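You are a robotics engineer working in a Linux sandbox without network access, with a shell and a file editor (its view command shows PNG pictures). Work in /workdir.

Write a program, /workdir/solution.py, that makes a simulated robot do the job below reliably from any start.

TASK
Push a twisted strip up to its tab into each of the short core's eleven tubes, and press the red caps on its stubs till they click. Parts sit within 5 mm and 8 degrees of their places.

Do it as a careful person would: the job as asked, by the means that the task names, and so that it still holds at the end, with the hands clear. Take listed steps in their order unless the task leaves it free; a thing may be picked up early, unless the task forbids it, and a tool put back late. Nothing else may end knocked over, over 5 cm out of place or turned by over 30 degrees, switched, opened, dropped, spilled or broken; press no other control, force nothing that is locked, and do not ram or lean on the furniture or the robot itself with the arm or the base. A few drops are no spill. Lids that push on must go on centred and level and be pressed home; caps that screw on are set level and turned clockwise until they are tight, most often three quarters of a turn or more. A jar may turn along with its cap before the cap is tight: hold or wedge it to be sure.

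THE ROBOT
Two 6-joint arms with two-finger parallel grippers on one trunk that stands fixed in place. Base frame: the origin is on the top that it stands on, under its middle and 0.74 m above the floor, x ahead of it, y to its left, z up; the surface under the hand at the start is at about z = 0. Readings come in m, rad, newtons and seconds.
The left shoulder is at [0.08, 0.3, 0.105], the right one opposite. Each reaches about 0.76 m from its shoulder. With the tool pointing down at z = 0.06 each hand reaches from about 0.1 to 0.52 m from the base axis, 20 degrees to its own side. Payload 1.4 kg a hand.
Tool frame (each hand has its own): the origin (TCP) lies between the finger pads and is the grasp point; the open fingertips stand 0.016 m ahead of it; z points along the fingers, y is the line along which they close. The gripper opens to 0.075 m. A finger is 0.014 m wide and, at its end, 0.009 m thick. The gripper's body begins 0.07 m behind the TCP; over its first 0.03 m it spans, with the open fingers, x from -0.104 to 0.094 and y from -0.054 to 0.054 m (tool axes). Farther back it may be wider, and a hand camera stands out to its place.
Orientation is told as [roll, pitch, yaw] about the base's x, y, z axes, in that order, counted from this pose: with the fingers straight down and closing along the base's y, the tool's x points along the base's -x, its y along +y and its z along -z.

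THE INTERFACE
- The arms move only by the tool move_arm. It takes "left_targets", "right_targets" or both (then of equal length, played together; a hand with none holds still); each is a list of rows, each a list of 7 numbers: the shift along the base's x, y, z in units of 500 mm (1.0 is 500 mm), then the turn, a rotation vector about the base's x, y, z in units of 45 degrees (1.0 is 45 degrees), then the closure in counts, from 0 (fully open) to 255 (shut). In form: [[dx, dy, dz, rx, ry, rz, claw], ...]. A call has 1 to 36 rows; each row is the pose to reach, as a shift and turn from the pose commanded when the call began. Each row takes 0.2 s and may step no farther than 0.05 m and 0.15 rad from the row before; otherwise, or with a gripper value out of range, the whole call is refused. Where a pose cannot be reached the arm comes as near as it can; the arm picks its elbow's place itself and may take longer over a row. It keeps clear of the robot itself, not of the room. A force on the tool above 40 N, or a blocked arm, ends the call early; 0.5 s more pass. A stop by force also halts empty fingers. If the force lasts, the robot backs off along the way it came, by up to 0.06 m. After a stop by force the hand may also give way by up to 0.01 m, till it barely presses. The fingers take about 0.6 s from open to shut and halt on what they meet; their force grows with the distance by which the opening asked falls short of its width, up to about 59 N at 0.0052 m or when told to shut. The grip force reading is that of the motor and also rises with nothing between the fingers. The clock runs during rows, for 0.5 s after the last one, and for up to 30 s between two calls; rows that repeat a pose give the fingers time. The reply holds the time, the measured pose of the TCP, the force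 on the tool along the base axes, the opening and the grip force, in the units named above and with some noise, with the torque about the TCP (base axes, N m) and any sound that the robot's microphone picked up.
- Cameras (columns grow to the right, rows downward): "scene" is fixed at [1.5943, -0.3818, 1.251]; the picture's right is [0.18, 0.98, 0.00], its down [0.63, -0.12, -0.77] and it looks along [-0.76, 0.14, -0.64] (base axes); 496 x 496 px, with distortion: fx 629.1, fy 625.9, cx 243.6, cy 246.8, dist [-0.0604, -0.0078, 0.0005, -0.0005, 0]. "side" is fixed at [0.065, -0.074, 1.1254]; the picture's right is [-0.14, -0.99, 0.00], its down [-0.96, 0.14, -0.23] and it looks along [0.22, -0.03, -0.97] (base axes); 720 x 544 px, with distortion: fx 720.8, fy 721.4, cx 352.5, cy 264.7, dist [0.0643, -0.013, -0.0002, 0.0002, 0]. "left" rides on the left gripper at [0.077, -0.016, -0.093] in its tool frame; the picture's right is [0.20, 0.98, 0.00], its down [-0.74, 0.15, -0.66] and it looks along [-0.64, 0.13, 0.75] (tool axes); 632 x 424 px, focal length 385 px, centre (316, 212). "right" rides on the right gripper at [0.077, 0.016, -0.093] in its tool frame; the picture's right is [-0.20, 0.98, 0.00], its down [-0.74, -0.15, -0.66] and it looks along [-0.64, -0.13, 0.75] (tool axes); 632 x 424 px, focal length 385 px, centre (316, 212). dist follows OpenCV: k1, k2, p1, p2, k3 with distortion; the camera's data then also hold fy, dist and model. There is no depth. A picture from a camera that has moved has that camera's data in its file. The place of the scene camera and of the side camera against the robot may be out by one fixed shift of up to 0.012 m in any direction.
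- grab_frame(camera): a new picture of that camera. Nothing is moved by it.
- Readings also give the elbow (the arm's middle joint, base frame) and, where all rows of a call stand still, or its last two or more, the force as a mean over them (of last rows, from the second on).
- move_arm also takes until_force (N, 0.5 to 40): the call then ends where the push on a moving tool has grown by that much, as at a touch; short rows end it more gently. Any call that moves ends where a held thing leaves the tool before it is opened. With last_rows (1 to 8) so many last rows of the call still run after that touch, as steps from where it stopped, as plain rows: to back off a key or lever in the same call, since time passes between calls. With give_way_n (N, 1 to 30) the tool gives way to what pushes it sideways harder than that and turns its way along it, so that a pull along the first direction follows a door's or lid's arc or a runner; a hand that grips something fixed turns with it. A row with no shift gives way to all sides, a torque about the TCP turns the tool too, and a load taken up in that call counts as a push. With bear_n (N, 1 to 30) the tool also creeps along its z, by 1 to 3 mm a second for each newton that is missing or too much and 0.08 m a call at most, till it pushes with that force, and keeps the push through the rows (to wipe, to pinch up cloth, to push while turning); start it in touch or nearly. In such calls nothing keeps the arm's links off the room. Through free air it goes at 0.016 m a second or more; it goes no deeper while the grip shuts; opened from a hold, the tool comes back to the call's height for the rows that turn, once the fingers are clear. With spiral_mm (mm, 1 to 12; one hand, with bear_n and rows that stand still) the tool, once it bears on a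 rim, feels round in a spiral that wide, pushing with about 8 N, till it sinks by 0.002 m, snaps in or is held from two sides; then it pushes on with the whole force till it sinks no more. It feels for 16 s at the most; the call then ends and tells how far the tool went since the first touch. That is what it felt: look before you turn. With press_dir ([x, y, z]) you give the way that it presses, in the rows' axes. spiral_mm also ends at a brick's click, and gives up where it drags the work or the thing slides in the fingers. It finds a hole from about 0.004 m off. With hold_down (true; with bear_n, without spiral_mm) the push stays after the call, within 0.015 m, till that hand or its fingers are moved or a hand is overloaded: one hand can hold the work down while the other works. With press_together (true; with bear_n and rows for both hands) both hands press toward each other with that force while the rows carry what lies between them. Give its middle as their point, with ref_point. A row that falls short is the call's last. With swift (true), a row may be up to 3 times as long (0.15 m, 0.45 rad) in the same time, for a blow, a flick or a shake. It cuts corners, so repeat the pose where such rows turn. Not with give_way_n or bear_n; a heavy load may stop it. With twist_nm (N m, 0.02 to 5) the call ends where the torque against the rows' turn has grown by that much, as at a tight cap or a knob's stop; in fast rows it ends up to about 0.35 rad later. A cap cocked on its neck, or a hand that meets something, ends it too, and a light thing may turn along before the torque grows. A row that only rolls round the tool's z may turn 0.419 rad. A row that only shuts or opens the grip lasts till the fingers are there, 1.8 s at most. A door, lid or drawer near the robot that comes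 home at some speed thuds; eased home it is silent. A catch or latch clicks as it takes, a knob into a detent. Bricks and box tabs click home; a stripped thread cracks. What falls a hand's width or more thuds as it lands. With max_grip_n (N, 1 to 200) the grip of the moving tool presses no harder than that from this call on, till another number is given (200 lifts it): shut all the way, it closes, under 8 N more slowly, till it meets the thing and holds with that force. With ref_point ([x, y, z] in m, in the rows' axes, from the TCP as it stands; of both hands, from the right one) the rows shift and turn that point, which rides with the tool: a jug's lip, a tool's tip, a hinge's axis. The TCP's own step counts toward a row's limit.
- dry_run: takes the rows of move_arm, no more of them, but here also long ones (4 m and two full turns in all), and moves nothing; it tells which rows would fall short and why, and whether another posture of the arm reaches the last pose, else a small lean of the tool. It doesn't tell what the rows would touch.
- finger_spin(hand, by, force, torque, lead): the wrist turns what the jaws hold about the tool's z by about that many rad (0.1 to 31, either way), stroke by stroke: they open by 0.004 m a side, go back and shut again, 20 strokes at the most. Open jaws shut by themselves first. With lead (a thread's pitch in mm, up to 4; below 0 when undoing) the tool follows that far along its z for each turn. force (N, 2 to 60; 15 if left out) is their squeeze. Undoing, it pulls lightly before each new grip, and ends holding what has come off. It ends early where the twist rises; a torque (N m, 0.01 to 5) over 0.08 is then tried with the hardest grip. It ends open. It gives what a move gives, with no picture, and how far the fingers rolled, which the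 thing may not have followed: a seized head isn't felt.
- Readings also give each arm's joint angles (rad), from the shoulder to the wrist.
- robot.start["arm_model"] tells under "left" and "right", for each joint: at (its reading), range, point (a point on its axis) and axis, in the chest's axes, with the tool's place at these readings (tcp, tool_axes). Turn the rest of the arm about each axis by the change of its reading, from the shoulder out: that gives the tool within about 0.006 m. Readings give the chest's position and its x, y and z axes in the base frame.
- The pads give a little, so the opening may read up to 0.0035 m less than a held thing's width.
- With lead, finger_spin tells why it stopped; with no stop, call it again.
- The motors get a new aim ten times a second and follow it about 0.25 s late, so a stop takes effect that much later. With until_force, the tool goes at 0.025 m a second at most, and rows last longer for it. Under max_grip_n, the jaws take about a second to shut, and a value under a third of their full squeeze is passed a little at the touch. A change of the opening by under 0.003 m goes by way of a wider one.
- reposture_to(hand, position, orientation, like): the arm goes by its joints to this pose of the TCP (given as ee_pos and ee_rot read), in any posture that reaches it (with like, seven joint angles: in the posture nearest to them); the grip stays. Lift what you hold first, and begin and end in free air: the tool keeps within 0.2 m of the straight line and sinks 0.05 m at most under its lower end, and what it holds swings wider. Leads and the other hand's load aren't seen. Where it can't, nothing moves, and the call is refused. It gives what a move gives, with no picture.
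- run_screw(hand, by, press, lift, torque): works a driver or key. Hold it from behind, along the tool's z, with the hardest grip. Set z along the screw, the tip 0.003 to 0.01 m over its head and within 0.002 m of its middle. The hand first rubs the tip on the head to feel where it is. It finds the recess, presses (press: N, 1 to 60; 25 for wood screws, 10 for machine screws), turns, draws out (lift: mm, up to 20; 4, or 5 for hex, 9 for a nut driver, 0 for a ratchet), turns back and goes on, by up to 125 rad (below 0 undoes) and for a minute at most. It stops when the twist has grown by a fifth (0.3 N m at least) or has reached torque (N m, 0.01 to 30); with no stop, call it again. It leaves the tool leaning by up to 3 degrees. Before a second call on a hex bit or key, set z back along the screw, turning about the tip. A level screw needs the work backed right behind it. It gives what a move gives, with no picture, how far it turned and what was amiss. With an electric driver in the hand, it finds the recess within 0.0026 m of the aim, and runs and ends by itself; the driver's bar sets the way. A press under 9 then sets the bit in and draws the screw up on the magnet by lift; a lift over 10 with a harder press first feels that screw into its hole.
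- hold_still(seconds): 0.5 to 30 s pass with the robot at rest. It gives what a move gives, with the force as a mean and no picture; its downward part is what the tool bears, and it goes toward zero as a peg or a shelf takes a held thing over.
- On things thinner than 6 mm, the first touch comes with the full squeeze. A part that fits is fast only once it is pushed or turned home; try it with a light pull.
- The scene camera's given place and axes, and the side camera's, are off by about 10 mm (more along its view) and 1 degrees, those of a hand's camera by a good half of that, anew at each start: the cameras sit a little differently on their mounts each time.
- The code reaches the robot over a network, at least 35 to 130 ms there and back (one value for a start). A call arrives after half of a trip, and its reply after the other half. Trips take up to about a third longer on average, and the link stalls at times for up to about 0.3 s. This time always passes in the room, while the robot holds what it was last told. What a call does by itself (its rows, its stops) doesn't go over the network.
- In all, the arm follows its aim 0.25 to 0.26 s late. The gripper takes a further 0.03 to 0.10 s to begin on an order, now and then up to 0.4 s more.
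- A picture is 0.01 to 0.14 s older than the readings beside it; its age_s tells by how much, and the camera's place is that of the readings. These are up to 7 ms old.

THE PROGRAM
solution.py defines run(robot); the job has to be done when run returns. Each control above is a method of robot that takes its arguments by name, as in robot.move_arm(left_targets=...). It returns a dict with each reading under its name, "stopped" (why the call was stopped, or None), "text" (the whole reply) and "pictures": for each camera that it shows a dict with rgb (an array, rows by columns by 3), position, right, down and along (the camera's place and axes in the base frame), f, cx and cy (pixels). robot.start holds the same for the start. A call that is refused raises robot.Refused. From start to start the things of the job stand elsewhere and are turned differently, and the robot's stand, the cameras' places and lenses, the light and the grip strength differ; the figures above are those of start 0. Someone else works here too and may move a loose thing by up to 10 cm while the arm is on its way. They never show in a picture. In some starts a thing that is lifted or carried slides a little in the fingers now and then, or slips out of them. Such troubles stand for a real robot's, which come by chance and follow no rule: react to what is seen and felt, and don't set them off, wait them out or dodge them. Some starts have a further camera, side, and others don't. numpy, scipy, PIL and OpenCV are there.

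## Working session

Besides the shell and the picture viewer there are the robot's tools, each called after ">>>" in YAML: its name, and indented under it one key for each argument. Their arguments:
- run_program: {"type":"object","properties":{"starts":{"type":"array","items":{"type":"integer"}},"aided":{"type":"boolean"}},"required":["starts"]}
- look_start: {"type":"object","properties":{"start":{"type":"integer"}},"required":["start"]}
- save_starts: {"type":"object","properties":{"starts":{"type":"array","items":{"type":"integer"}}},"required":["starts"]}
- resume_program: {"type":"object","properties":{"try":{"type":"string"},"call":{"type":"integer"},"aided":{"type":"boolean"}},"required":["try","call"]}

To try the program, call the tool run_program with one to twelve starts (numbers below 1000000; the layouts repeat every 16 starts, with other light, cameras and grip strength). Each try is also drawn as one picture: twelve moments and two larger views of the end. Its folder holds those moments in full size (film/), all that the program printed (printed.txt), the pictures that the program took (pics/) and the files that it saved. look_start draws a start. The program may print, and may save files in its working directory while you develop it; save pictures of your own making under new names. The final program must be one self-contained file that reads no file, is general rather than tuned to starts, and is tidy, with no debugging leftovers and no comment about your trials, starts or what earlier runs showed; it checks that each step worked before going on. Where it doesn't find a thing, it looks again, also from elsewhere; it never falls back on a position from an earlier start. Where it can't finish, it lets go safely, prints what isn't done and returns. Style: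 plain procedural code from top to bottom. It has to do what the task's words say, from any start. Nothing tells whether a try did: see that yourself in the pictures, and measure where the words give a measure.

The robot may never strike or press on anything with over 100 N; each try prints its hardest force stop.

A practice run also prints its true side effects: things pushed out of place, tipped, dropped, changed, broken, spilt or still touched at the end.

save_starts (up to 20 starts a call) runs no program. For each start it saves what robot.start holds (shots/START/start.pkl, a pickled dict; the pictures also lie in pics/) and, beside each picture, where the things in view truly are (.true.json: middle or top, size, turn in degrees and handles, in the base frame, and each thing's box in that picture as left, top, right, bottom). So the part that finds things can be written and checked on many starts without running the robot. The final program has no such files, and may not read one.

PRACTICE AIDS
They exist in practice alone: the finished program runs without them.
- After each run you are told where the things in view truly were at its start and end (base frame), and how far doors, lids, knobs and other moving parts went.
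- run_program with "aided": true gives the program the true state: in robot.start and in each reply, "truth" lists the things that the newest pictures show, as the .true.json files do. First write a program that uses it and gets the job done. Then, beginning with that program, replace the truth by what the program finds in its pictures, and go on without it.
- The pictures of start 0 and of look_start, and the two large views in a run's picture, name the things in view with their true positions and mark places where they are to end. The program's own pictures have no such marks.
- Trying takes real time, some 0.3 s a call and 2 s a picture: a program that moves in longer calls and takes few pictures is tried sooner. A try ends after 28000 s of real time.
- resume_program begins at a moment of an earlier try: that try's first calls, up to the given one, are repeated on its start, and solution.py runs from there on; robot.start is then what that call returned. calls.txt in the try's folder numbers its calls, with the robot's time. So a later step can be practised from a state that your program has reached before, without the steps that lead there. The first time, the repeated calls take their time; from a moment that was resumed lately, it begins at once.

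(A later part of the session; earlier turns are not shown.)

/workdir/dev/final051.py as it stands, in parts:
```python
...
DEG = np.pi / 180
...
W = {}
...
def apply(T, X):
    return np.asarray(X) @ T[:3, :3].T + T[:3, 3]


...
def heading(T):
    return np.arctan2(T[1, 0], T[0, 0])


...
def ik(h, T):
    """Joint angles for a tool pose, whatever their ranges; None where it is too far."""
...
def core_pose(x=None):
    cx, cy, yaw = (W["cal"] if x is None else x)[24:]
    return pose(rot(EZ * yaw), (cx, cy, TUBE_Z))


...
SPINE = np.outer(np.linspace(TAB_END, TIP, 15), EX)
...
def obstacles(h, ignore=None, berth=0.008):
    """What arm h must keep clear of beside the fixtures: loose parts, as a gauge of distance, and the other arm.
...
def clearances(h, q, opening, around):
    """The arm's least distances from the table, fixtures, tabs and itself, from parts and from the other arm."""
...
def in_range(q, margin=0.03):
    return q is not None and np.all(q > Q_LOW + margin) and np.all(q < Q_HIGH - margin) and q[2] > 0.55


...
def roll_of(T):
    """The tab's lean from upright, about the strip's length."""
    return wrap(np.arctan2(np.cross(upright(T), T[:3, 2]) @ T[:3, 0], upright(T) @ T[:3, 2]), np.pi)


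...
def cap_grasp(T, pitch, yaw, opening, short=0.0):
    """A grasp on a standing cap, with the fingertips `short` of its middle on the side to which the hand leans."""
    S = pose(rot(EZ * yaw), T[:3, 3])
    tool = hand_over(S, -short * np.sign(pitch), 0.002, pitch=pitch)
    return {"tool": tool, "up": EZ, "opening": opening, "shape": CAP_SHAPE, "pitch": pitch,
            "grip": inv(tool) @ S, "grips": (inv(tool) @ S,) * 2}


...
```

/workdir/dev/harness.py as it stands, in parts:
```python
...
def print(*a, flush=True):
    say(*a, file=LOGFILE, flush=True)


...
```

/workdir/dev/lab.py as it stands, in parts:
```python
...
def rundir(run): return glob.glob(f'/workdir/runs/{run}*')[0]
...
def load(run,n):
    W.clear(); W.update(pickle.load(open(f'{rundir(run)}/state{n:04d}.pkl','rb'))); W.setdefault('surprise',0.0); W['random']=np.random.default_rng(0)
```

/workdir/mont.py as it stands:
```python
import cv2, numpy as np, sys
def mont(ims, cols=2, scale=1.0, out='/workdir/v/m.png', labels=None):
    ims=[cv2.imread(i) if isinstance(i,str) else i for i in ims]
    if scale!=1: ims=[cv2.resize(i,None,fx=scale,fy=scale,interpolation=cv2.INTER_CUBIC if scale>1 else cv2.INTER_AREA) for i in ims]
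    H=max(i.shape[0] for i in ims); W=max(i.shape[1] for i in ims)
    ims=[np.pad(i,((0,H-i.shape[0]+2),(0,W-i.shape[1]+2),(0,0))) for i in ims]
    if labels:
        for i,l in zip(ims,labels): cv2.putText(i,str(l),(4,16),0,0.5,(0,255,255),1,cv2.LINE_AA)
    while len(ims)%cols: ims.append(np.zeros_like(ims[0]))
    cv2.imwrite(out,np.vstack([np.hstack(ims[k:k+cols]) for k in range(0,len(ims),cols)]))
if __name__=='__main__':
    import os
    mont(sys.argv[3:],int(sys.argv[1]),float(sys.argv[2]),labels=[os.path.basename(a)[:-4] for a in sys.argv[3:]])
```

View /workdir/v/m.png

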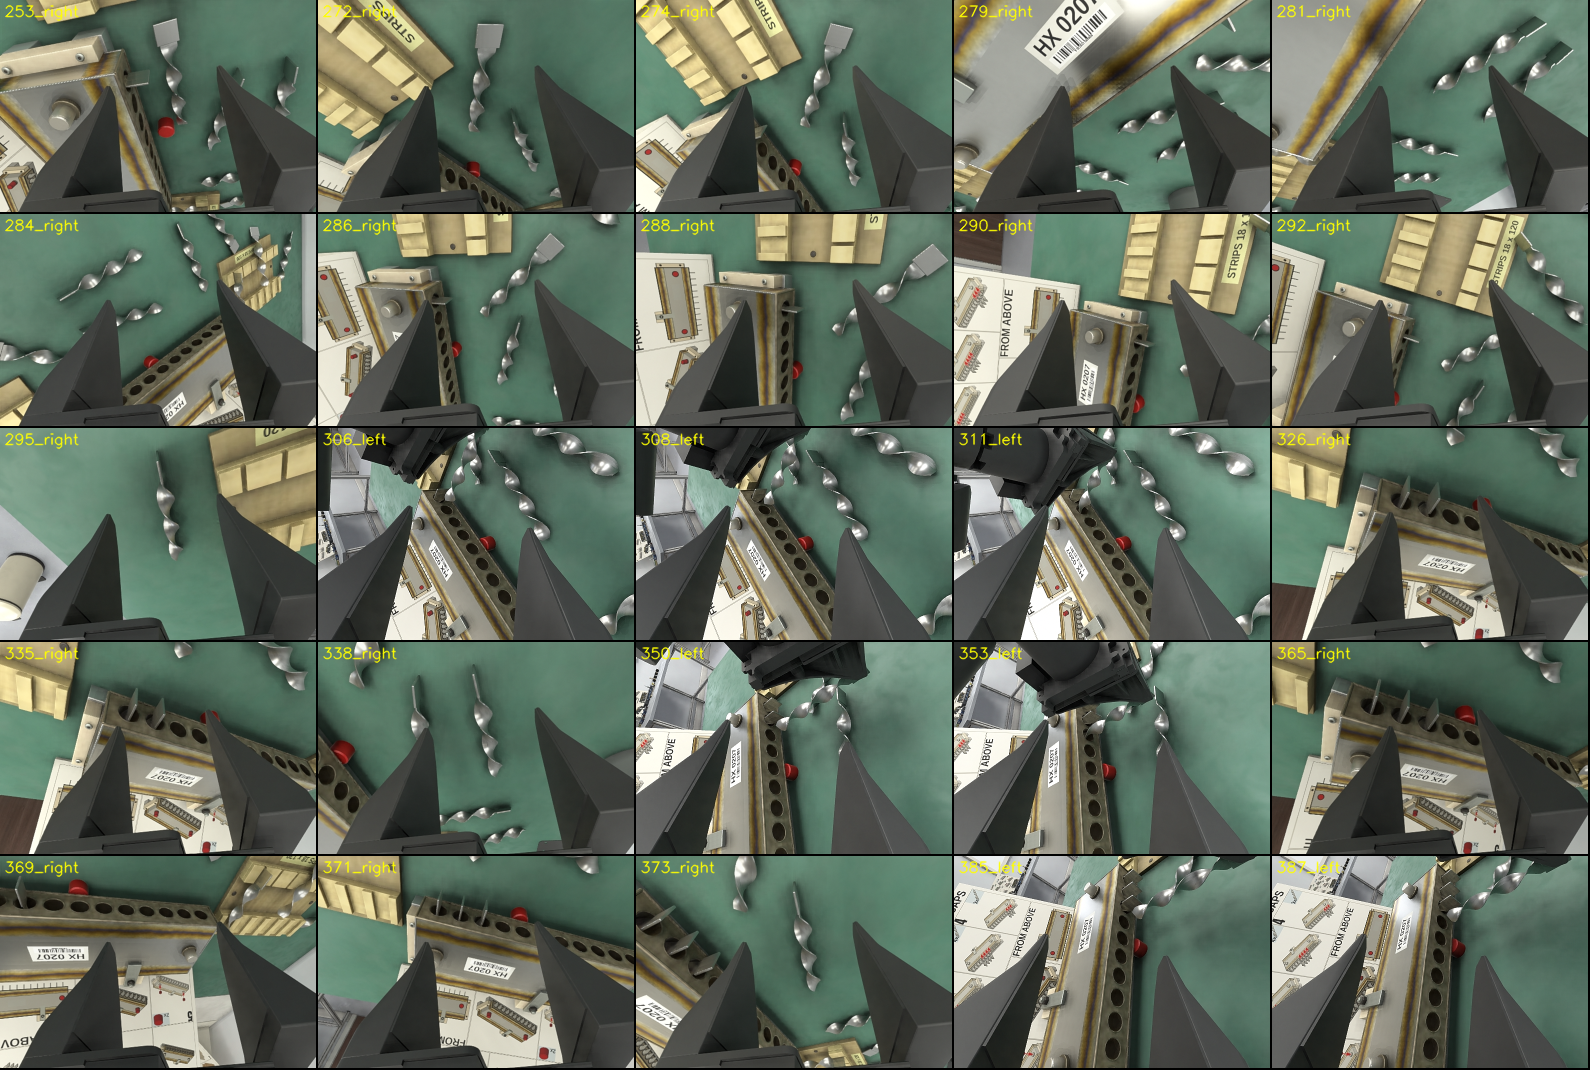

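```bash
cd /workdir/runs/051_start242/pics; python /workdir/mont.py 5 0.5 $(for n in 488 511 513 517 531 533 535 537 539 541 543 545 547 550 552 554 565 569 574 589 591 593 595 599 601 603 605 607 609 611; do ls ${n}_*.png; done)
```

```text
(no output)
```

View /workdir/v/m.png

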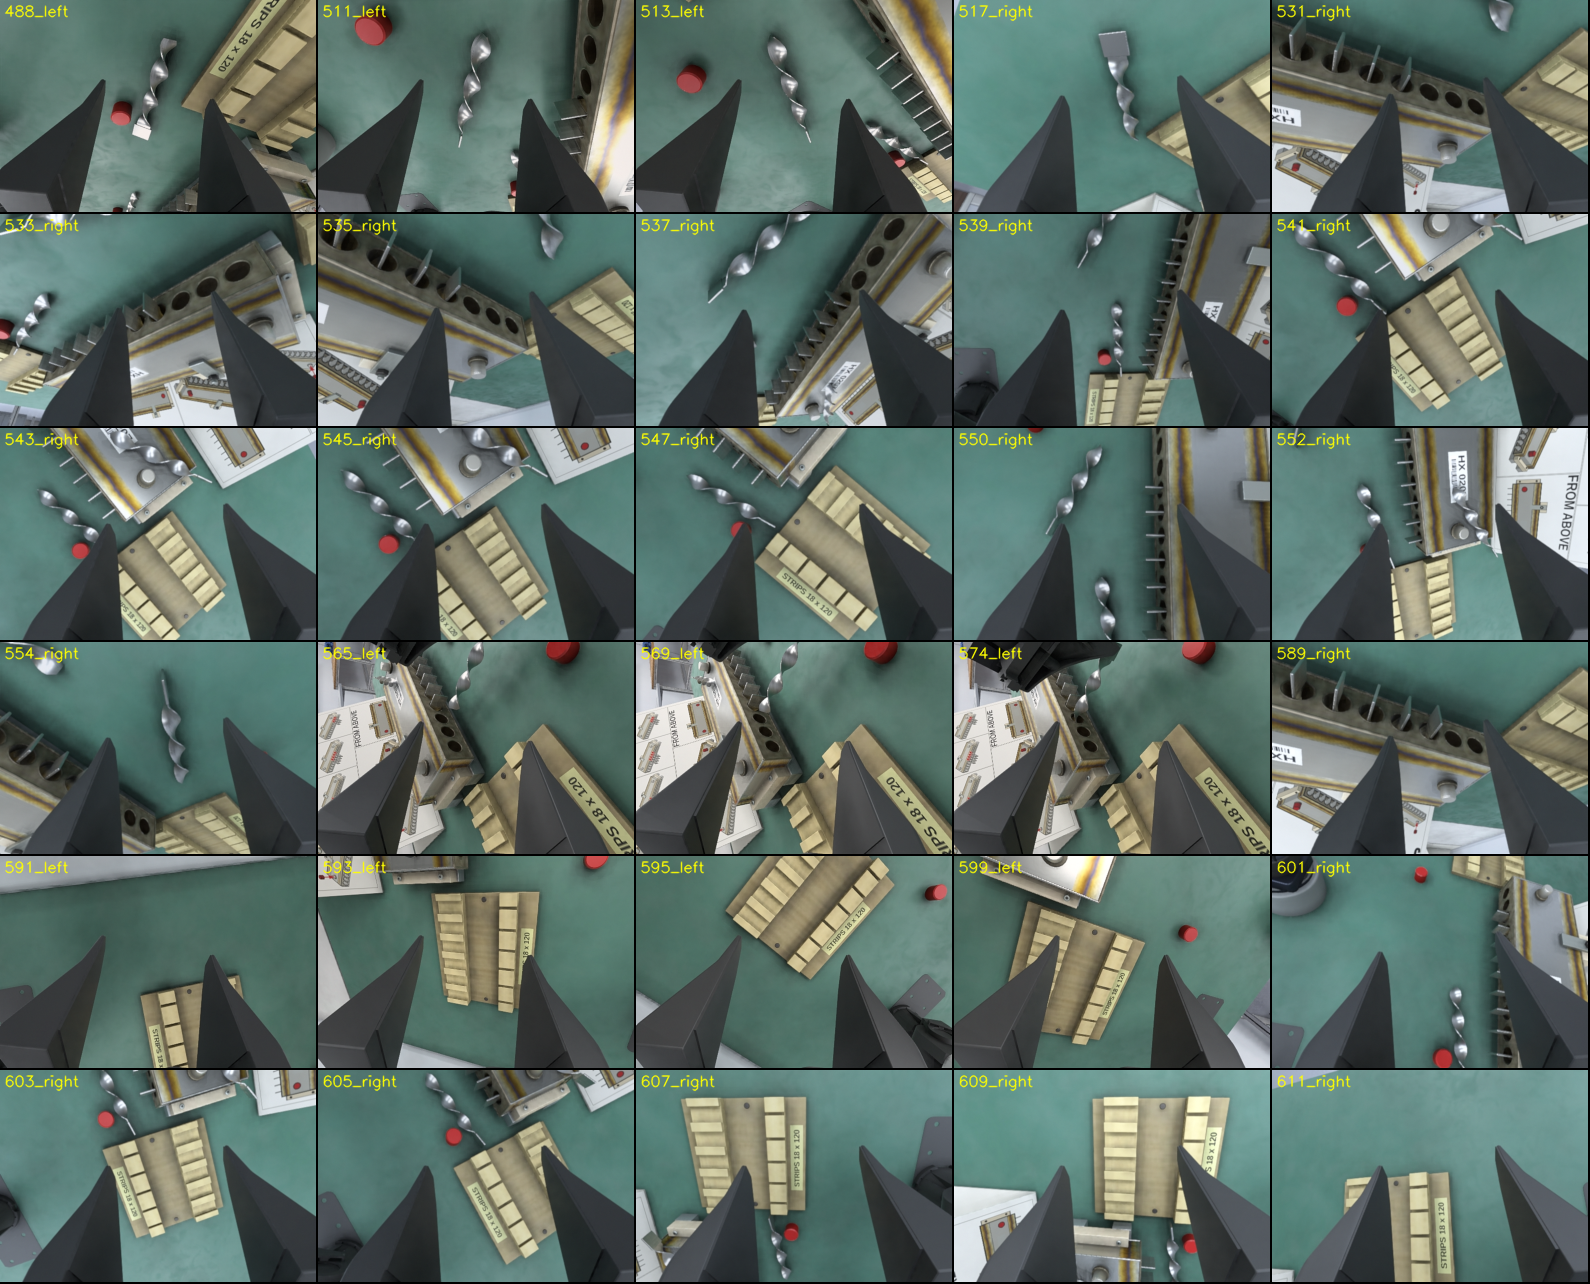

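```bash
cd /workdir/dev; ls ../runs | awk -F_start '{ if ($2 % 16 == 3) print }' | tail -12 | tr '\n' ' '; echo; for r in $(ls ../runs | awk -F_start '{ if ($2 % 16 == 3) print }' | tail -7); do if [ -f ../runs/$r/dbg.txt ]; then echo "== $r"; grep -E "chose|plan|shut" ../runs/$r/dbg.txt | awk '/chose/{p=($0 ~ /\[0\.3[0-9]*,-0\.(1[4-9]|0[6-9])/ || $0 ~ /cap None/)} p' | cut -c1-130 | head -16; fi; done
```

```text
020_start19 035_start35 036_start51 042_start115 043_start115 046_start147 046_start163 047_start179 048_start195 049_start195 050_start211 051_start227 
== 046_start147
53 chose 10 right [0.325,-0.163,0.009] 90.97 -76.71 True 
59 plan -0.0008632 (0.02, -8, 15, 1, 0.003, 0.027, -67) True 
66 shut 0.0057 56.2 True [0.0,-0.1,-1.8,0.2,-0.0,-0.0] 
252 chose cap None right [0.354,-0.077,0.011] True 
257 plan -0.00299 None None 
== 046_start163
60 chose 10 right [0.325,-0.164,0.009] 91.26 -75.74 True 
62 plan -0.001417 (-0.02, -8, 15, 1, 0.003, 0.027, -67) True 
68 shut 0.006 56.2 True [-0.5,0.6,-2.9,-0.4,-0.4,0.4] 
79 chose cap None left [0.344,-0.085,0.01] True 
82 plan 6.166e-05 (40, -15, 0.046, 0.0) True 
88 shut 0.0231 56.2 True [0.082,0.082,-0.642,0.204,0.171,0.081] 
== 047_start179
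167 chose cap None right [0.346,-0.083,0.01] True 
169 plan -0.0008232 (40, 0, 0.046, 0.0) True 
175 shut 0.0227 55.5 True [-3.6,0.6,-5.4,0.1,-0.3,-0.4] 
200 chose 10 right [0.329,-0.161,0.009] 91.31 -73.3 True 
204 plan -0.002644 (-0.063, -24, 15, -1, 0.003, 0.023, -23) True 
213 shut 0.001 56.2 True [-0.1,6.4,-5.7,-2.2,0.1,0.7] 
== 048_start195
170 chose cap None right [0.345,-0.082,0.01] True 
173 plan -0.0008016 (40, 0, 0.046, 0.0) True 
181 shut 0.0228 55.8 True [-1.5,-0.1,-2.8,-0.1,-0.4,0.1] 
189 chose 10 right [0.327,-0.16,0.009] 91.74 -71.68 True 
195 plan -0.001858 (-0.063, -24, 15, 1, 0.001, 0.023, -23) True 
204 shut 0.0004 55.8 True [-1.6,-7.6,-5.0,1.5,-0.2,-0.7] 
== 049_start195
== 050_start211
```

```bash
cd /workdir/dev; ls ../runs/048_start195 | grep state | head -12 | tr '\n' ' '; cat > /tmp/t5.py <<'E'
from lab import *
import glob
n=[int(f[-8:-4]) for f in sorted(glob.glob(rundir('048_start195')+'/state*'))]
n=[k for k in n if k<=170][-1]
load('048_start195',n)
print(n,core_pose()[:3,3])
for c in W['caps']: print(c['T'][:3,3])
st=[s for s in W['strips'] if abs(s['T'][1,3]+0.163)<0.01][0]
print(st['T'][:3,3],heading(st['T'])/DEG,roll_of(st['T'])/DEG, apply(st['T'],SPINE[[0,-1]]))
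st['T'][:2,3]=(0.322,-0.163)
cap=min(W['caps'],key=lambda c:-c['T'][0,3]); cap['T'][:2,3]=np.array((0.339,-0.087))
print('face',core_pose()[0,3])
h='right'
around=obstacles(h,cap,0.003)
for opening in (0.036,0.046,0.06):
  for pitch in (0,10,20,30,40,50):
    row=[]
    for yaw in (-60,-45,-30,-15,0,15,30,45,60):
        g=cap_grasp(cap['T'],pitch*DEG,yaw*DEG,opening); q=ik(h,g['tool'])
        c=clearances(h,q,opening,around) if in_range(q,0.06) else None
        row.append('   --    ' if c is None else '%4.0f %4.0f'%(c[0]*1000,c[1]*1000))
    print(opening,pitch,' |'.join(row))
E
PYTHONPATH=.:$PYTHONPATH python /tmp/t5.py; grep -E "true|truth" ../runs/048_start195/dbg.txt | head -3 | cut -c1-200
```

```text
state0052.pkl state0086.pkl state0118.pkl state0144.pkl state0169.pkl state0189.pkl state0213.pkl state0259.pkl state0308.pkl state0340.pkl state0385.pkl state0425.pkl 169 [ 0.366 -0.054  0.045]
[ 0.299 -0.219  0.01 ]
[ 0.345 -0.082  0.01 ]
[ 0.329 -0.159  0.01 ] 92.44468936092798 -72.33525539577074 [[ 0.332 -0.23   0.007]
 [ 0.326 -0.088  0.012]]
face 0.36559340140705227
0.036 0  -26    1 | -30    1 | -30    1 | -27    2 | -25    5 | -27   11 | -30   16 | -30   13 | -26    8
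0.036 10  -23    0 | -26   -0 | -25    1 | -21    1 | -16    3 | -21    9 | -25   14 | -26   12 | -23    7
0.036 20  -19    0 | -21    1 | -19    1 | -15    2 |  -8    1 | -15    7 | -19   11 | -21   10 | -19    5
0.036 30  -16    1 | -15    2 | -13    2 |  -7    1 |  -2    2 |  -7    3 | -13    7 | -15    7 | -16    3
0.036 40    --     |  -9   -3 |  -5   -1 |   1   -0 |   3    1 |   1   -4 |  -5   -2 |  -9   -3 | -11    1
0.036 50    --     | -12  -26 | -12  -24 | -12  -11 | -12  -17 | -12  -30 | -12  -22 | -12  -13 | -12    1
0.046 0  -30    2 | -33    1 | -32    2 | -28    1 | -25    5 | -28   11 | -32   17 | -33   16 | -30   10
0.046 10  -27    2 | -27    0 | -27    1 | -23    2 | -16    3 | -23    9 | -27   15 | -27   14 | -27    8
0.046 20  -21    2 | -21    1 | -21    1 | -16    2 |  -8    1 | -16    6 | -21   12 | -21   13 | -21    6
0.046 30  -16    2 | -16    1 | -15    1 |  -9   -0 |  -2   -0 |  -9    3 | -15    9 | -16   10 | -16    5
0.046 40    --     | -13   -3 |  -8   -1 |  -1    1 |   3    1 |  -1   -4 |  -8   -2 | -13   -3 | -13    3
0.046 50    --     | -12  -26 | -12  -24 | -12  -11 | -12  -17 | -12  -30 | -12  -22 | -12  -13 | -12    3
0.06 0  -34    1 | -34    1 | -34    2 | -30    1 | -25    4 | -30   11 | -34   19 | -34   21 | -34   14
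0.06 10  -27    3 | -27    2 | -27    2 | -24    2 | -16    3 | -24    9 | -27   17 | -27   19 | -27   13
0.06 20  -24    3 | -21    2 | -21    3 | -18    1 |  -8    2 | -18    7 | -21   15 | -21   18 | -24   12
0.06 30  -20    4 | -17    1 | -16    3 | -10    2 |  -2    1 | -11    5 | -16   11 | -17   16 | -21   10
0.06 40    --     | -13   -3 | -11   -1 |  -2    1 |   3    2 |  -2   -4 | -11   -2 | -13   -3 | -17    9
0.06 50    --     | -12  -26 | -12  -24 | -12  -11 | -12  -17 | -12  -30 | -12  -22 | -12  -13 | -13    5
```

```bash
cd /workdir/dev; cat p3_strip.py; sed -n 1,110p p2_see.py; cat harness.py | head -90
```

```text
# ---------------------------------------------------------------- strips
# A strip's frame lies in its middle, with x toward the tip and z across the tab.

TIP, TAB_END, SHOULDER, TWIST_START, HALF_TURN = 0.071, -0.071, -0.049, -0.045, 0.040
HALF_WIDTH, HALF_TAB, HALF_THICK, HALF_TAB_THICK = 0.009, 0.012, 0.0007, 0.001
TAPER_START, HALF_TIP = 0.063, 0.006


def twist(x):
    return np.pi * np.maximum(x - TWIST_START, 0) / HALF_TURN


def half_width(x):
    return np.where(x < SHOULDER, HALF_TAB, np.interp(x, (TAPER_START, TIP), (HALF_WIDTH, HALF_TIP)))


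def strip_point(x, across):
    """The point at x along a strip and at -1 to 1 across it."""
    r = across * half_width(x)
    return np.stack([x + 0 * r, r * np.sin(twist(x)), r * np.cos(twist(x))], -1)


def strip_edges():
    """Points on a strip's rim: place, direction, the way out of the sheet, the sheet's normal."""
    xs = np.r_[np.arange(-0.069, -0.050, 0.002), np.arange(-0.047, 0.0705, 0.002)]
    X, along, out = [], [], []
    for side in (1, -1):
        X.append(strip_point(xs, side))
        along.append(unit(strip_point(xs + 1e-4, side) - X[-1]))
        out.append(unit(X[-1] * (0, 1, 1)))
    for x, across, way in ((TAB_END, np.linspace(-0.85, 0.85, 11), -EX),
                           (SHOULDER - 1e-6, np.array([-0.88, 0.88]), EX),
                           (TIP, np.array([-0.5, 0, 0.5]), EX)):
        X.append(strip_point(np.full(len(across), x), across))
        along.append(0 * X[-1] + unit(strip_point(np.array(x), 1) * (0, 1, 1)))
        out.append(0 * X[-1] + way)
    X, along, out = np.vstack(X), np.vstack(along), np.vstack(out)
    return X, along, out, unit(np.cross(along, out))


STRIP_EDGES = strip_edges()
HATCHING = strip_point(np.linspace(TAB_END, TIP, 700), (-1.0) ** np.arange(700))
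STRIP_FACE = np.vstack([strip_point(np.linspace(SHOULDER, TIP, 41), s) for s in (0.7, 0, -0.7)])
STRIP_SHAPE = np.vstack([strip_point(np.linspace(TAB_END, TIP, 27), s) for s in (1, 0, -1)])


def draw_strip(view, T, canvas):
    uv = np.round(np.clip(project(view, HATCHING, T), -999, 1999) * 8).astype(np.int32)
    return cv2.polylines(canvas, [uv], False, 1, shift=3)


def add_colours(view):
    """Balance the colours on the green mat, and tell for each pixel how much bare metal it shows."""
    rgb = view["rgb"] + 1
    tint = np.log(rgb[..., ::2] / rgb[..., 1:2])
    green = (tint[..., 0] < -0.17) & (tint.sum(2) < -0.3) & (rgb[..., 1] > 35) & (view["free"] > 0)
    tints = W["tints"][view["hand"]]
    if green.sum() > 5000:
        tints.append(np.median(tint[green], 0))
    white = np.exp(np.median(tints, 0) + (0.33, 0.075)) if tints else (1, 1)
    r, g, b = rgb[..., 0] / np.float32(white[0]), rgb[..., 1], rgb[..., 2] / np.float32(white[1])
    metal = np.minimum.reduce([(r - 0.72 * g) / 0.28, (b - 0.78 * g) / 0.22, (g - 0.6 * r) / 0.4, g])
    view["metal"] = np.maximum(metal, 0)
    view["pure"] = view["metal"] / g
    view["red"] = np.clip((r - 1.4 * np.maximum(g, b)) / (r + 10), 0, 1)
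    view["redness"], view["yellow"] = r - 1.5 * g + 0.5 * b, (r + g) / 2 - b


def measure_strip(view, T, reach):
    X, along, out, normal = STRIP_EDGES
    eye = unit(apply(inv(T), view["T"][:3, 3]) - X)
    thick = np.where(X[:, :1] < SHOULDER, HALF_TAB_THICK, HALF_THICK)
    X = np.vstack([X + thick * normal, X - thick * normal])
    along, out, eye = np.tile(along, (2, 1)), np.tile(out, (2, 1)), np.tile(eye, (2, 1))
    normal = np.vstack([normal, -normal])
    rim_seen, face_seen = np.sum(out * eye, 1), np.sum(normal * eye, 1)
    uv, n = edge_normals(view, T, X, along, out + normal)
    covered = sample(draw_strip(view, T, np.zeros(view["grey"].shape, np.uint8)), uv + 1.8 * n) > 0
    outline = (rim_seen > 0) != (face_seen > 0)
    use = (outline & ~covered | (rim_seen > 0.8)) & (sample(view["free"], uv) > 0.99) & ~in_core(apply(T, X))
    miss, strength = find_edges(-view["metal"], uv[use], n[use], reach)
    return X[use], n[use], miss, np.clip((strength - 3) / 12, 0, 1)


def strip_support(view, T):
    """Millimetres of this strip's outline that the picture bears out, and that it could show."""
    X, _, miss, weight = measure_strip(view, T, 1.5)
    return 2 * np.sum(weight * np.exp(-(miss / 0.9) ** 2)), 2 * len(X)


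def strip_guesses(view, skip):
    """Likely poses, from blobs of metal that line up like a strip's lobes."""
    pure = np.where(view["free"] > 0, np.where(skip, 0, np.clip(2.5 * view["pure"] - 1, -1, 1)), 0)
    pure = pure.astype(np.float32)
    lobe = 0.007 * view["f"] / view["T"][2, 3]
    bright = np.clip(view["metal"] / (np.median(view["grey"]) + 10), 0, 1) * (pure > 0)
    blobs = cv2.GaussianBlur(bright, (0, 0), 0.45 * lobe) - cv2.GaussianBlur(bright, (0, 0), 1.6 * lobe)
    peaks = (blobs == cv2.dilate(blobs, np.ones((int(2 * lobe) | 1,) * 2))) & (blobs > 0.12)
    rows, cols = np.nonzero(peaks)
    order = np.argsort(-blobs[rows, cols])[:40]
    yaw, roll = (g.ravel() for g in np.meshgrid(np.arange(72) * 5 * DEG, np.arange(6) * 30 * DEG))
    xs = np.arange(-0.068, 0.069, 0.004)
    guesses = []
    for uv in np.c_[cols, rows][order]:
        best = []
        for z in (0.009, 0.028):
            spot = on_plane(view, uv, z)
            if not on_mat(spot):
                continue
            axis = np.c_[np.cos(yaw), np.sin(yaw), 0 * yaw]
            side = unit(np.cross(view["T"][:3, 3] - spot, axis))
            tab = np.cos(roll)[:, None] * np.cross(axis, side) + np.sin(roll)[:, None] * side
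            R = np.stack([axis, np.cross(tab, axis), tab], 2)
            lobe_x = wrap(TWIST_START + HALF_TURN * (0.5 - roll / np.pi) - 0.01, HALF_TURN) + 0.01
            middle = spot - lobe_x[:, None] * axis
            spine = middle[:, None] + xs[:, None] * axis[:, None]
            rim = np.einsum("hij,xj->hxi", R, strip_point(xs, 1))
            wide = abs(np.einsum("hxi,hi->hx", rim, side))[..., None]
            margin = (wide + 0.0035) * side[:, None]
            inside = sum(sample(pure, project(view, spine + s * rim)) for s in (-0.5, 0.5))
            outside = sum(sample(pure, project(view, spine + s * margin)) for s in (-1, 1))
            score = np.sum((inside + 0.6) * (0.15 + wide[..., 0] / 0.009) - 0.5 * (outside + 2), 1) / len(xs)
            best += [(score[k], pose(R[k], middle[k])) for k in np.argsort(-score)[:1]]
        if best and max(b[0] for b in best) > 0.05:
            guesses.append(max(best, key=lambda b: b[0]))
    return [g[1] for g in sorted(guesses, key=lambda g: -g[0])]


def spread(T, along, across, up, roll, tilt, yaw):
    """A strip's covariance from spreads (m, degrees) that are told as for a strip lying level."""
    side = unit(np.cross(EZ, T[:3, 0]))
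    R = np.kron(np.eye(2), T[:3, :3].T @ np.c_[T[:3, 0], side, np.cross(T[:3, 0], side)])
    return R @ np.diag(np.array([along, across, up, roll * DEG, tilt * DEG, yaw * DEG]) ** 2) @ R.T


def look_alikes(T):
    """Poses that put the lobes in the same places: slid along the screw, and end for end."""
    flipped = nudge(T, (0, 0, 0, 0, 0, np.pi))
    flipped = nudge(flipped, (0, 0, 0, -2 * twist(0.0), 0, 0))
    return [nudge(S, (d, 0, 0, -np.pi * d / HALF_TURN, 0, 0))
            for S, shifts in ((T, (-0.04, -0.02, -0.01, 0.01, 0.02, 0.04)), (flipped, np.arange(-0.02, 0.061, 0.01)))
            for d in shifts]


def fit_strip(views, T, rough=True):
    """The best pose near T, whichever end is the tab; with its support and information."""
    def fitted(S, reaches):
        S, info, _ = fit_outline(views, S, measure_strip, spread(S, 0.004, 0.004, 0.006, 20, 5, 5), reaches)
        return sum(strip_support(v, S)[0] for v in views), S, info

    best = fitted(T, (7, 5, 4, 3, 2, 1.5) if rough else (4, 3, 2, 1.5))
    for _ in range(2):
        rivals = sorted(look_alikes(best[1]), key=lambda S: -sum(strip_support(v, S)[0] for v in views))
        rival = max((fitted(S, (4, 3, 2, 1.5)) for S in rivals[:3]), key=lambda r: r[0])
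        if rival[0] <= best[0] + 2:
            break
        best = rival
    return best


def on_mat(p):
    x, y, _ = apply(inv(core_pose()), p)
    return -0.34 < x < 0.22 and abs(y) < 0.61 and not (-0.002 < x < 0.2 and abs(y) < 0.175)


def in_core(X):
    Y = apply(inv(core_pose()), X)
    return (Y[:, 0] > -0.002) & (Y[:, 0] < 0.13) & (abs(Y[:, 1]) < 0.16)


def measure_tab(view, T, reach):
    """Edges of a tab in a tube. Its faces mirror the room, so any change of colour counts."""
    eye = apply(inv(T), view["T"][:3, 3]) - (TAB_END, 0, 0)
    X, along = tab_edges(np.sign(eye[1]))
    uv, n = edge_normals(view, T, X, along, unit(X - X.mean(0)))
    use = sample(view["free"], uv) > 0.99
    miss, strength = find_edges(view["rgb"], uv[use], n[use], reach)
    return X[use], n[use], miss, np.clip((strength - 2) / 5, 0, 1)


def tab_edges(near):
    """Points and directions on a tab's top and rear edges, and on the lower one of its near side."""
    xs, zs = np.linspace(TAB_END + 0.001, SHOULDER - 0.002, 12), np.linspace(-0.9, 0.9, 12) * HALF_TAB
    lines = [(np.c_[xs, 0 * xs + y, 0 * xs + z], EX) for y, z in ((1, 1), (-1, 1), (near, -1))]
    lines += [(np.c_[0 * zs + TAB_END, 0 * zs + y, zs / HALF_TAB], EZ) for y in (1, -1)]
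    lines += [(np.array([(TAB_END, y, z) for y in (-0.4, 0, 0.4) for z in (1, -1)]), EY)]
    X = np.vstack([p for p, _ in lines]) * (1, HALF_TAB_THICK, HALF_TAB)
    return X, np.vstack([0 * p + d for p, d in lines])


def tab_guesses(view, tube):
    """Poses of a strip in a tube whose edges match contrasts: for each roll the best, and the best near home."""
    gx, gy = (cv2.Sobel(view["rgb"], -1, *d, scale=1 / 8) * view["free"][..., None] for d in ((1, 0), (0, 1)))
    contrast = np.dstack([np.sum(a * b, 2) for a, b in ((gx, gx), (gx, 2 * gy), (gy, gy))])
    home, (rim, way, _, normal) = in_tube(tube, 0), STRIP_EDGES
    eye, neck = apply(inv(home), view["T"][:3, 3]), (rim[:, 0] > SHOULDER) & (rim[:, 0] < 0)
    shifts = np.array(list(itertools.product(np.arange(2, -48, -1), np.arange(-2, 2.1, 0.67), (-1.4,)))) / 1000
    guesses = []
    for roll in np.arange(-90, 90, 3) * DEG:
        R = rot(EX * roll)
        X, along = tab_edges(np.sign(eye @ R[:, 1]))
        X = np.vstack([X] + [rim[neck] + s * HALF_THICK * normal[neck] for s in (1, -1)]) @ R.T
        n = edge_normals(view, home, X, np.vstack([along, way[neck], way[neck]]) @ R.T, EY + EZ)[1]
        Y = X + shifts[:, None]
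        across = np.sum(sample(contrast, project(view, Y, home)) * (n[:, [0, 0, 1]] * n[:, [0, 1, 1]]), 2)
        outside = (Y[..., 0] < SHOULDER - 0.001) | (X[:, 0] < SHOULDER)
        score = np.sum((np.clip(across, 0, 144) ** 0.25 - 1.3) * outside, 1)
        for k in {score.argmax(), score[shifts[:, 0] > -0.006].argmax()}:
            guesses.append((score[k], np.r_[shifts[k], roll, 0, 0]))
    return [d for score, d in sorted(guesses, key=lambda g: -g[0])]


def find_tab(view, tube):
    """The pose of the strip in a tube, and the share of its tab's edges that the picture bears out."""
    cov = np.diag([0.001, 0.0006, 0.0004, 3 * DEG, 0.2 * DEG, 0.3 * DEG]) ** 2
    guesses, fits = tab_guesses(view, tube), []
    at_home = next(d for d in guesses if d[0] > -0.006 and abs(d[3]) < 13 * DEG)
    for d in guesses[:40] + [at_home]:
        if d is at_home or len(fits) < 3 and all(abs(d[0] - e[0]) > 0.008 or abs(d[3] - e[3]) > 0.5 for *_, e in fits):
            T = fit_outline([view], nudge(in_tube(tube, 0), d), measure_tab, cov, (1.5, 1.5, 1.5))[0]
            _, _, miss, weight = measure_tab(view, T, 1.5)
            fits.append((T, np.sum(weight * (abs(miss) < 0.8)) / len(tab_edges(1)[0]), d))
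    W["dbg"] = fits  #DBG
    return max(fits, key=lambda fit: fit[1] + 0.05 * (fit is fits[0]))[:2]


# ---------------------------------------------------------------- pictures

def make_view(h, picture, opening):
    q = ik(h, given_pose(picture) @ inv(W["mount"][h]))
    rgb = cv2.GaussianBlur(picture["rgb"].astype(np.float32), (0, 0), 0.7)
    view = {"hand": h, "q": q, "T": camera_pose(h, q), "rgb": rgb, "grey": rgb.mean(2),
            "f": picture["f"], "centre": np.array([picture["cx"], picture["cy"]])}
    hidden = np.ones(rgb.shape[:2], np.uint8)
    hidden[1:-1, 1:-1] = 0
    for part in hand_parts(opening):
        cover(view, hidden, apply(fk(h, q + offsets(h)), part))
    view["free"] = 1 - cv2.dilate(hidden, np.ones((7, 7))).astype(np.float32)
    add_colours(view)
    return view


def hand_parts(opening):
    """The fingers and their rail as convex pieces, each given by its corners in the tool frame."""
    parts = [np.array(list(itertools.product((-0.098, 0.010), (-0.053, 0.053), (-0.068, -0.096))))]
    for side in (1, -1):
        for pair in zip(FINGER, FINGER[1:]):
            parts.append(np.array([(x, side * (opening / 2 + y), z) for z, back, thick in pair
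                                   for x in (back, 0.008) for y in (0, thick)]))
    return parts


def cover(view, mask, corners):
    """Paint a convex body into a mask."""
    if apply(inv(view["T"]), corners)[:, 2].min() > 0.005:
        cv2.fillConvexPoly(mask, cv2.convexHull(np.round(project(view, corners)).astype(np.int32)), 1)


def project(view, X, T=np.eye(4)):
    Y = apply(inv(view["T"]) @ T, X)
    return Y[..., :2] / np.maximum(Y[..., 2:], 0.01) * view["f"] + view["centre"]


def on_plane(view, uv, z):
    """Where the rays through pixels meet the level plane at height z."""
    uv = np.asarray(uv, float)
    rays = np.concatenate([(uv - view["centre"]) / view["f"], np.ones(uv.shape[:-1] + (1,))], -1)
    rays = rays @ view["T"][:3, :3].T
    return view["T"][:3, 3] + rays * (z - view["T"][2, 3]) / np.minimum(rays[..., 2:], -1e-3)


def sample(image, uv):
    """Values between pixels; zero outside the picture."""
    flat = np.clip(uv, -9, 9999).reshape(-1, 2).astype(np.float32)
    rows = np.resize(flat, (len(flat) // 1024 + 1, 1024, 2))
    values = cv2.remap(image, rows, None, cv2.INTER_LINEAR).reshape((-1,) + image.shape[2:])
    return values[:len(flat)].reshape(uv.shape[:-1] + image.shape[2:])


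def edge_normals(view, T, X, along, outward):
    """Pixels of edge points, and the normals there that point to the side of `outward`."""
    uv = project(view, X, T)
    n = unit(project(view, X + 1e-4 * along, T) - uv)[:, ::-1] * (1, -1)
    return uv, n * np.sign(np.sum(n * (project(view, X + 1e-4 * outward, T) - uv), 1))[:, None]


def find_edges(image, uv, n, reach):
    """How far along each normal the image rises most steeply, and by how much a pixel."""
    s = np.arange(-reach - 0.5, reach + 0.6, 0.25)
    values = sample(image, uv[:, None] + s[:, None] * n[:, None])
    rise, s = values[:, 4:] - values[:, :-4], s[2:-2]
    if rise.ndim == 3:
        rise = np.linalg.norm(rise, axis=2)
    best = np.argmax(rise * np.exp(-0.5 * (s / reach) ** 2), 1)
    strength = rise[np.arange(len(best)), best]
    weight = np.clip(rise - 0.5 * strength[:, None], 0, None) * (abs(s - s[best, None]) < 1.6) + 1e-9
    return weight @ s / weight.sum(1), strength


def edge_slopes(view, T, X, n):
    """How edge points move along their normals, in pixels, as T is nudged."""
    C = inv(view["T"]) @ T
    Y = apply(C, X)
    pull = np.c_[n, -np.sum(n * Y[:, :2], 1) / Y[:, 2]] * view["f"] / Y[:, 2:] @ C[:3, :3]
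    return np.c_[pull, np.cross(X, pull)]


def fit_outline(views, T, measure, cov, reaches, prior=None):
    """Fit a pose to edges. measure(view, T, reach) gives points, normals, misses and weights.

    A seventh unknown is the swelling of outlines by blur. Returns the pose, what the pictures
    alone tell about it (an information matrix) and the share of edge points that agree.
    """
    prior = T if prior is None else prior
    stiffness = np.zeros((7, 7))
    stiffness[:6, :6], stiffness[6, 6] = np.linalg.inv(cov), 1 / 0.3 ** 2
    swell, info, agree = 0.0, np.zeros((7, 7)), 0.0
    for reach in reaches:
        found = [(view,) + measure(view, T, reach) for view in views]
        J = np.vstack([np.c_[edge_slopes(v, T, X, n), np.ones(len(X))] for v, X, n, _, _ in found])
        miss = np.concatenate([f[3] for f in found]) - swell
        trust = np.concatenate([f[4] for f in found])
        x = np.zeros(7)
        for scale in (0.5, 0.3, 0.2):
            weight = trust / (1 + ((miss - J @ x) / (0.2 + scale * reach)) ** 2) ** 2
            info = J.T @ (J * weight[:, None])
            pull = J.T @ (weight * miss) - stiffness @ np.r_[gap(prior, T), swell]
            x = np.linalg.solve(info + stiffness, pull)
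        agree = np.sum((abs(miss - J @ x) < 0.8) & (trust > 0)) / max(len(miss), 20)
        T, swell = nudge(T, x), swell + x[6]
    info = info[:6, :6] - np.outer(info[:6, 6], info[6, :6]) / (info[6, 6] + stiffness[6, 6])
    return T, info, agree




# ================================================================ dev harness
import pickle, time, os, traceback
np.set_printoptions(precision=3, suppress=True, linewidth=200)
SC = np.r_[[1000] * 3, [57.3] * 3]
LOGFILE = open("dbg.txt", "w")
say = print


def print(*a, flush=True):
    say(*a, file=LOGFILE, flush=True)


D = {"n": 0, "shots": 0, "t0": time.time(), "truth": None}


def fmt(a):
    if isinstance(a, np.ndarray):
        return str(a.round(3 if abs(a).max() < 1 else 1).tolist()).replace(" ", "")
    if isinstance(a, (float, np.floating)):
        return f"{a:.4g}"
    return str(a)[:160]


def dbg(*a, show=None):
    tag = ""
    D[str(a[0])] = D.get(str(a[0]), 0) + 1
    if show is not None and show[0] is not None:
        view, Ts = show
        im = cv2.resize(np.clip(view["rgb"][:, :, ::-1], 0, 255).astype(np.uint8), None, fx=2, fy=2, interpolation=cv2.INTER_CUBIC)
        for T in Ts:
            T, measure = T if isinstance(T, tuple) else (T, measure_strip)
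            X, n, miss, w = measure(view, T, 1.5)
            for u, m, k in zip((project(view, X, T) + 0.5) * 2 - 0.5, miss, w):
                cv2.circle(im, tuple(np.round(u * 8).astype(int).tolist()), 9, (0, 0, 255) if k < 0.3 or abs(m) > 1 else (0, 255, 255), -1, cv2.LINE_AA, 3)
        tag = f"d{D['n']:04d}_{a[0]}.jpg"
        cv2.imwrite(tag, im, [cv2.IMWRITE_JPEG_QUALITY, 88])
    print(D["n"], *[fmt(x) for x in a], tag, flush=True)


def state():
    return {k: v for k, v in W.items() if k != "robot"}


LIMIT = {"give up": 6, "chose": 42}


def checkpoint(final=False):
    if not final and any(D.get(k, 0) > v for k, v in LIMIT.items()):
        raise SystemExit
    pickle.dump(state(), open(f"state{D['n']:04d}.pkl", "wb"))
    print(D["n"], "checkpoint; sim", W["reply"]["time_s"], "real", round(time.time() - D["t0"]), "cpu", round(time.process_time()), flush=True)


def dbg_map():
    for s in W["strips"]:
        dbg("  strip", s["T"][:3, 3], heading(s["T"]) / DEG, roll_of(s["T"]) / DEG, round(s["support"]), s["whole"])
    for s in W["caps"]:
        dbg("  cap", s["T"][:3, 3], s["whole"])


def dbg_parts():
    return [s["T"] for s in W["strips"]] + [(c["T"], measure_cap) for c in W["caps"]]


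def true_tab(tube):
    y = in_tube(tube, 0)[1, 3]
    t = [x for x in D["truth"] or [] if x["name"][0] == "t" and abs(x["centre"][2] - 0.044) < 0.005 and abs(x["centre"][1] - y) < 0.013]
    return [(x["centre"][0], x["centre"][2], x["tilt"]) for x in t]


def true_caps():
    return [(x["centre"], x["tilt"]) for x in D["truth"] or [] if x["name"][0] == "r"]


class Spy:
    def __init__(self, robot):
        self.r, self.start, self.Refused = robot, robot.start, robot.Refused

    def __getattr__(self, name):
        def f(**k):
            D["n"] += 1
            out = getattr(self.r, name)(**k)
            if name == "grab_frame":
                p = dict(out["pictures"][k["camera"]])
                D["truth"] = out.get("truth")
                p["rgb"] = cv2.imencode(".png", p["rgb"])[1]
                keep = {a: b for a, b in state().items() if a not in ("random",)}
                keep["reply"] = {a: b for a, b in keep["reply"].items() if a != "pictures"}
```

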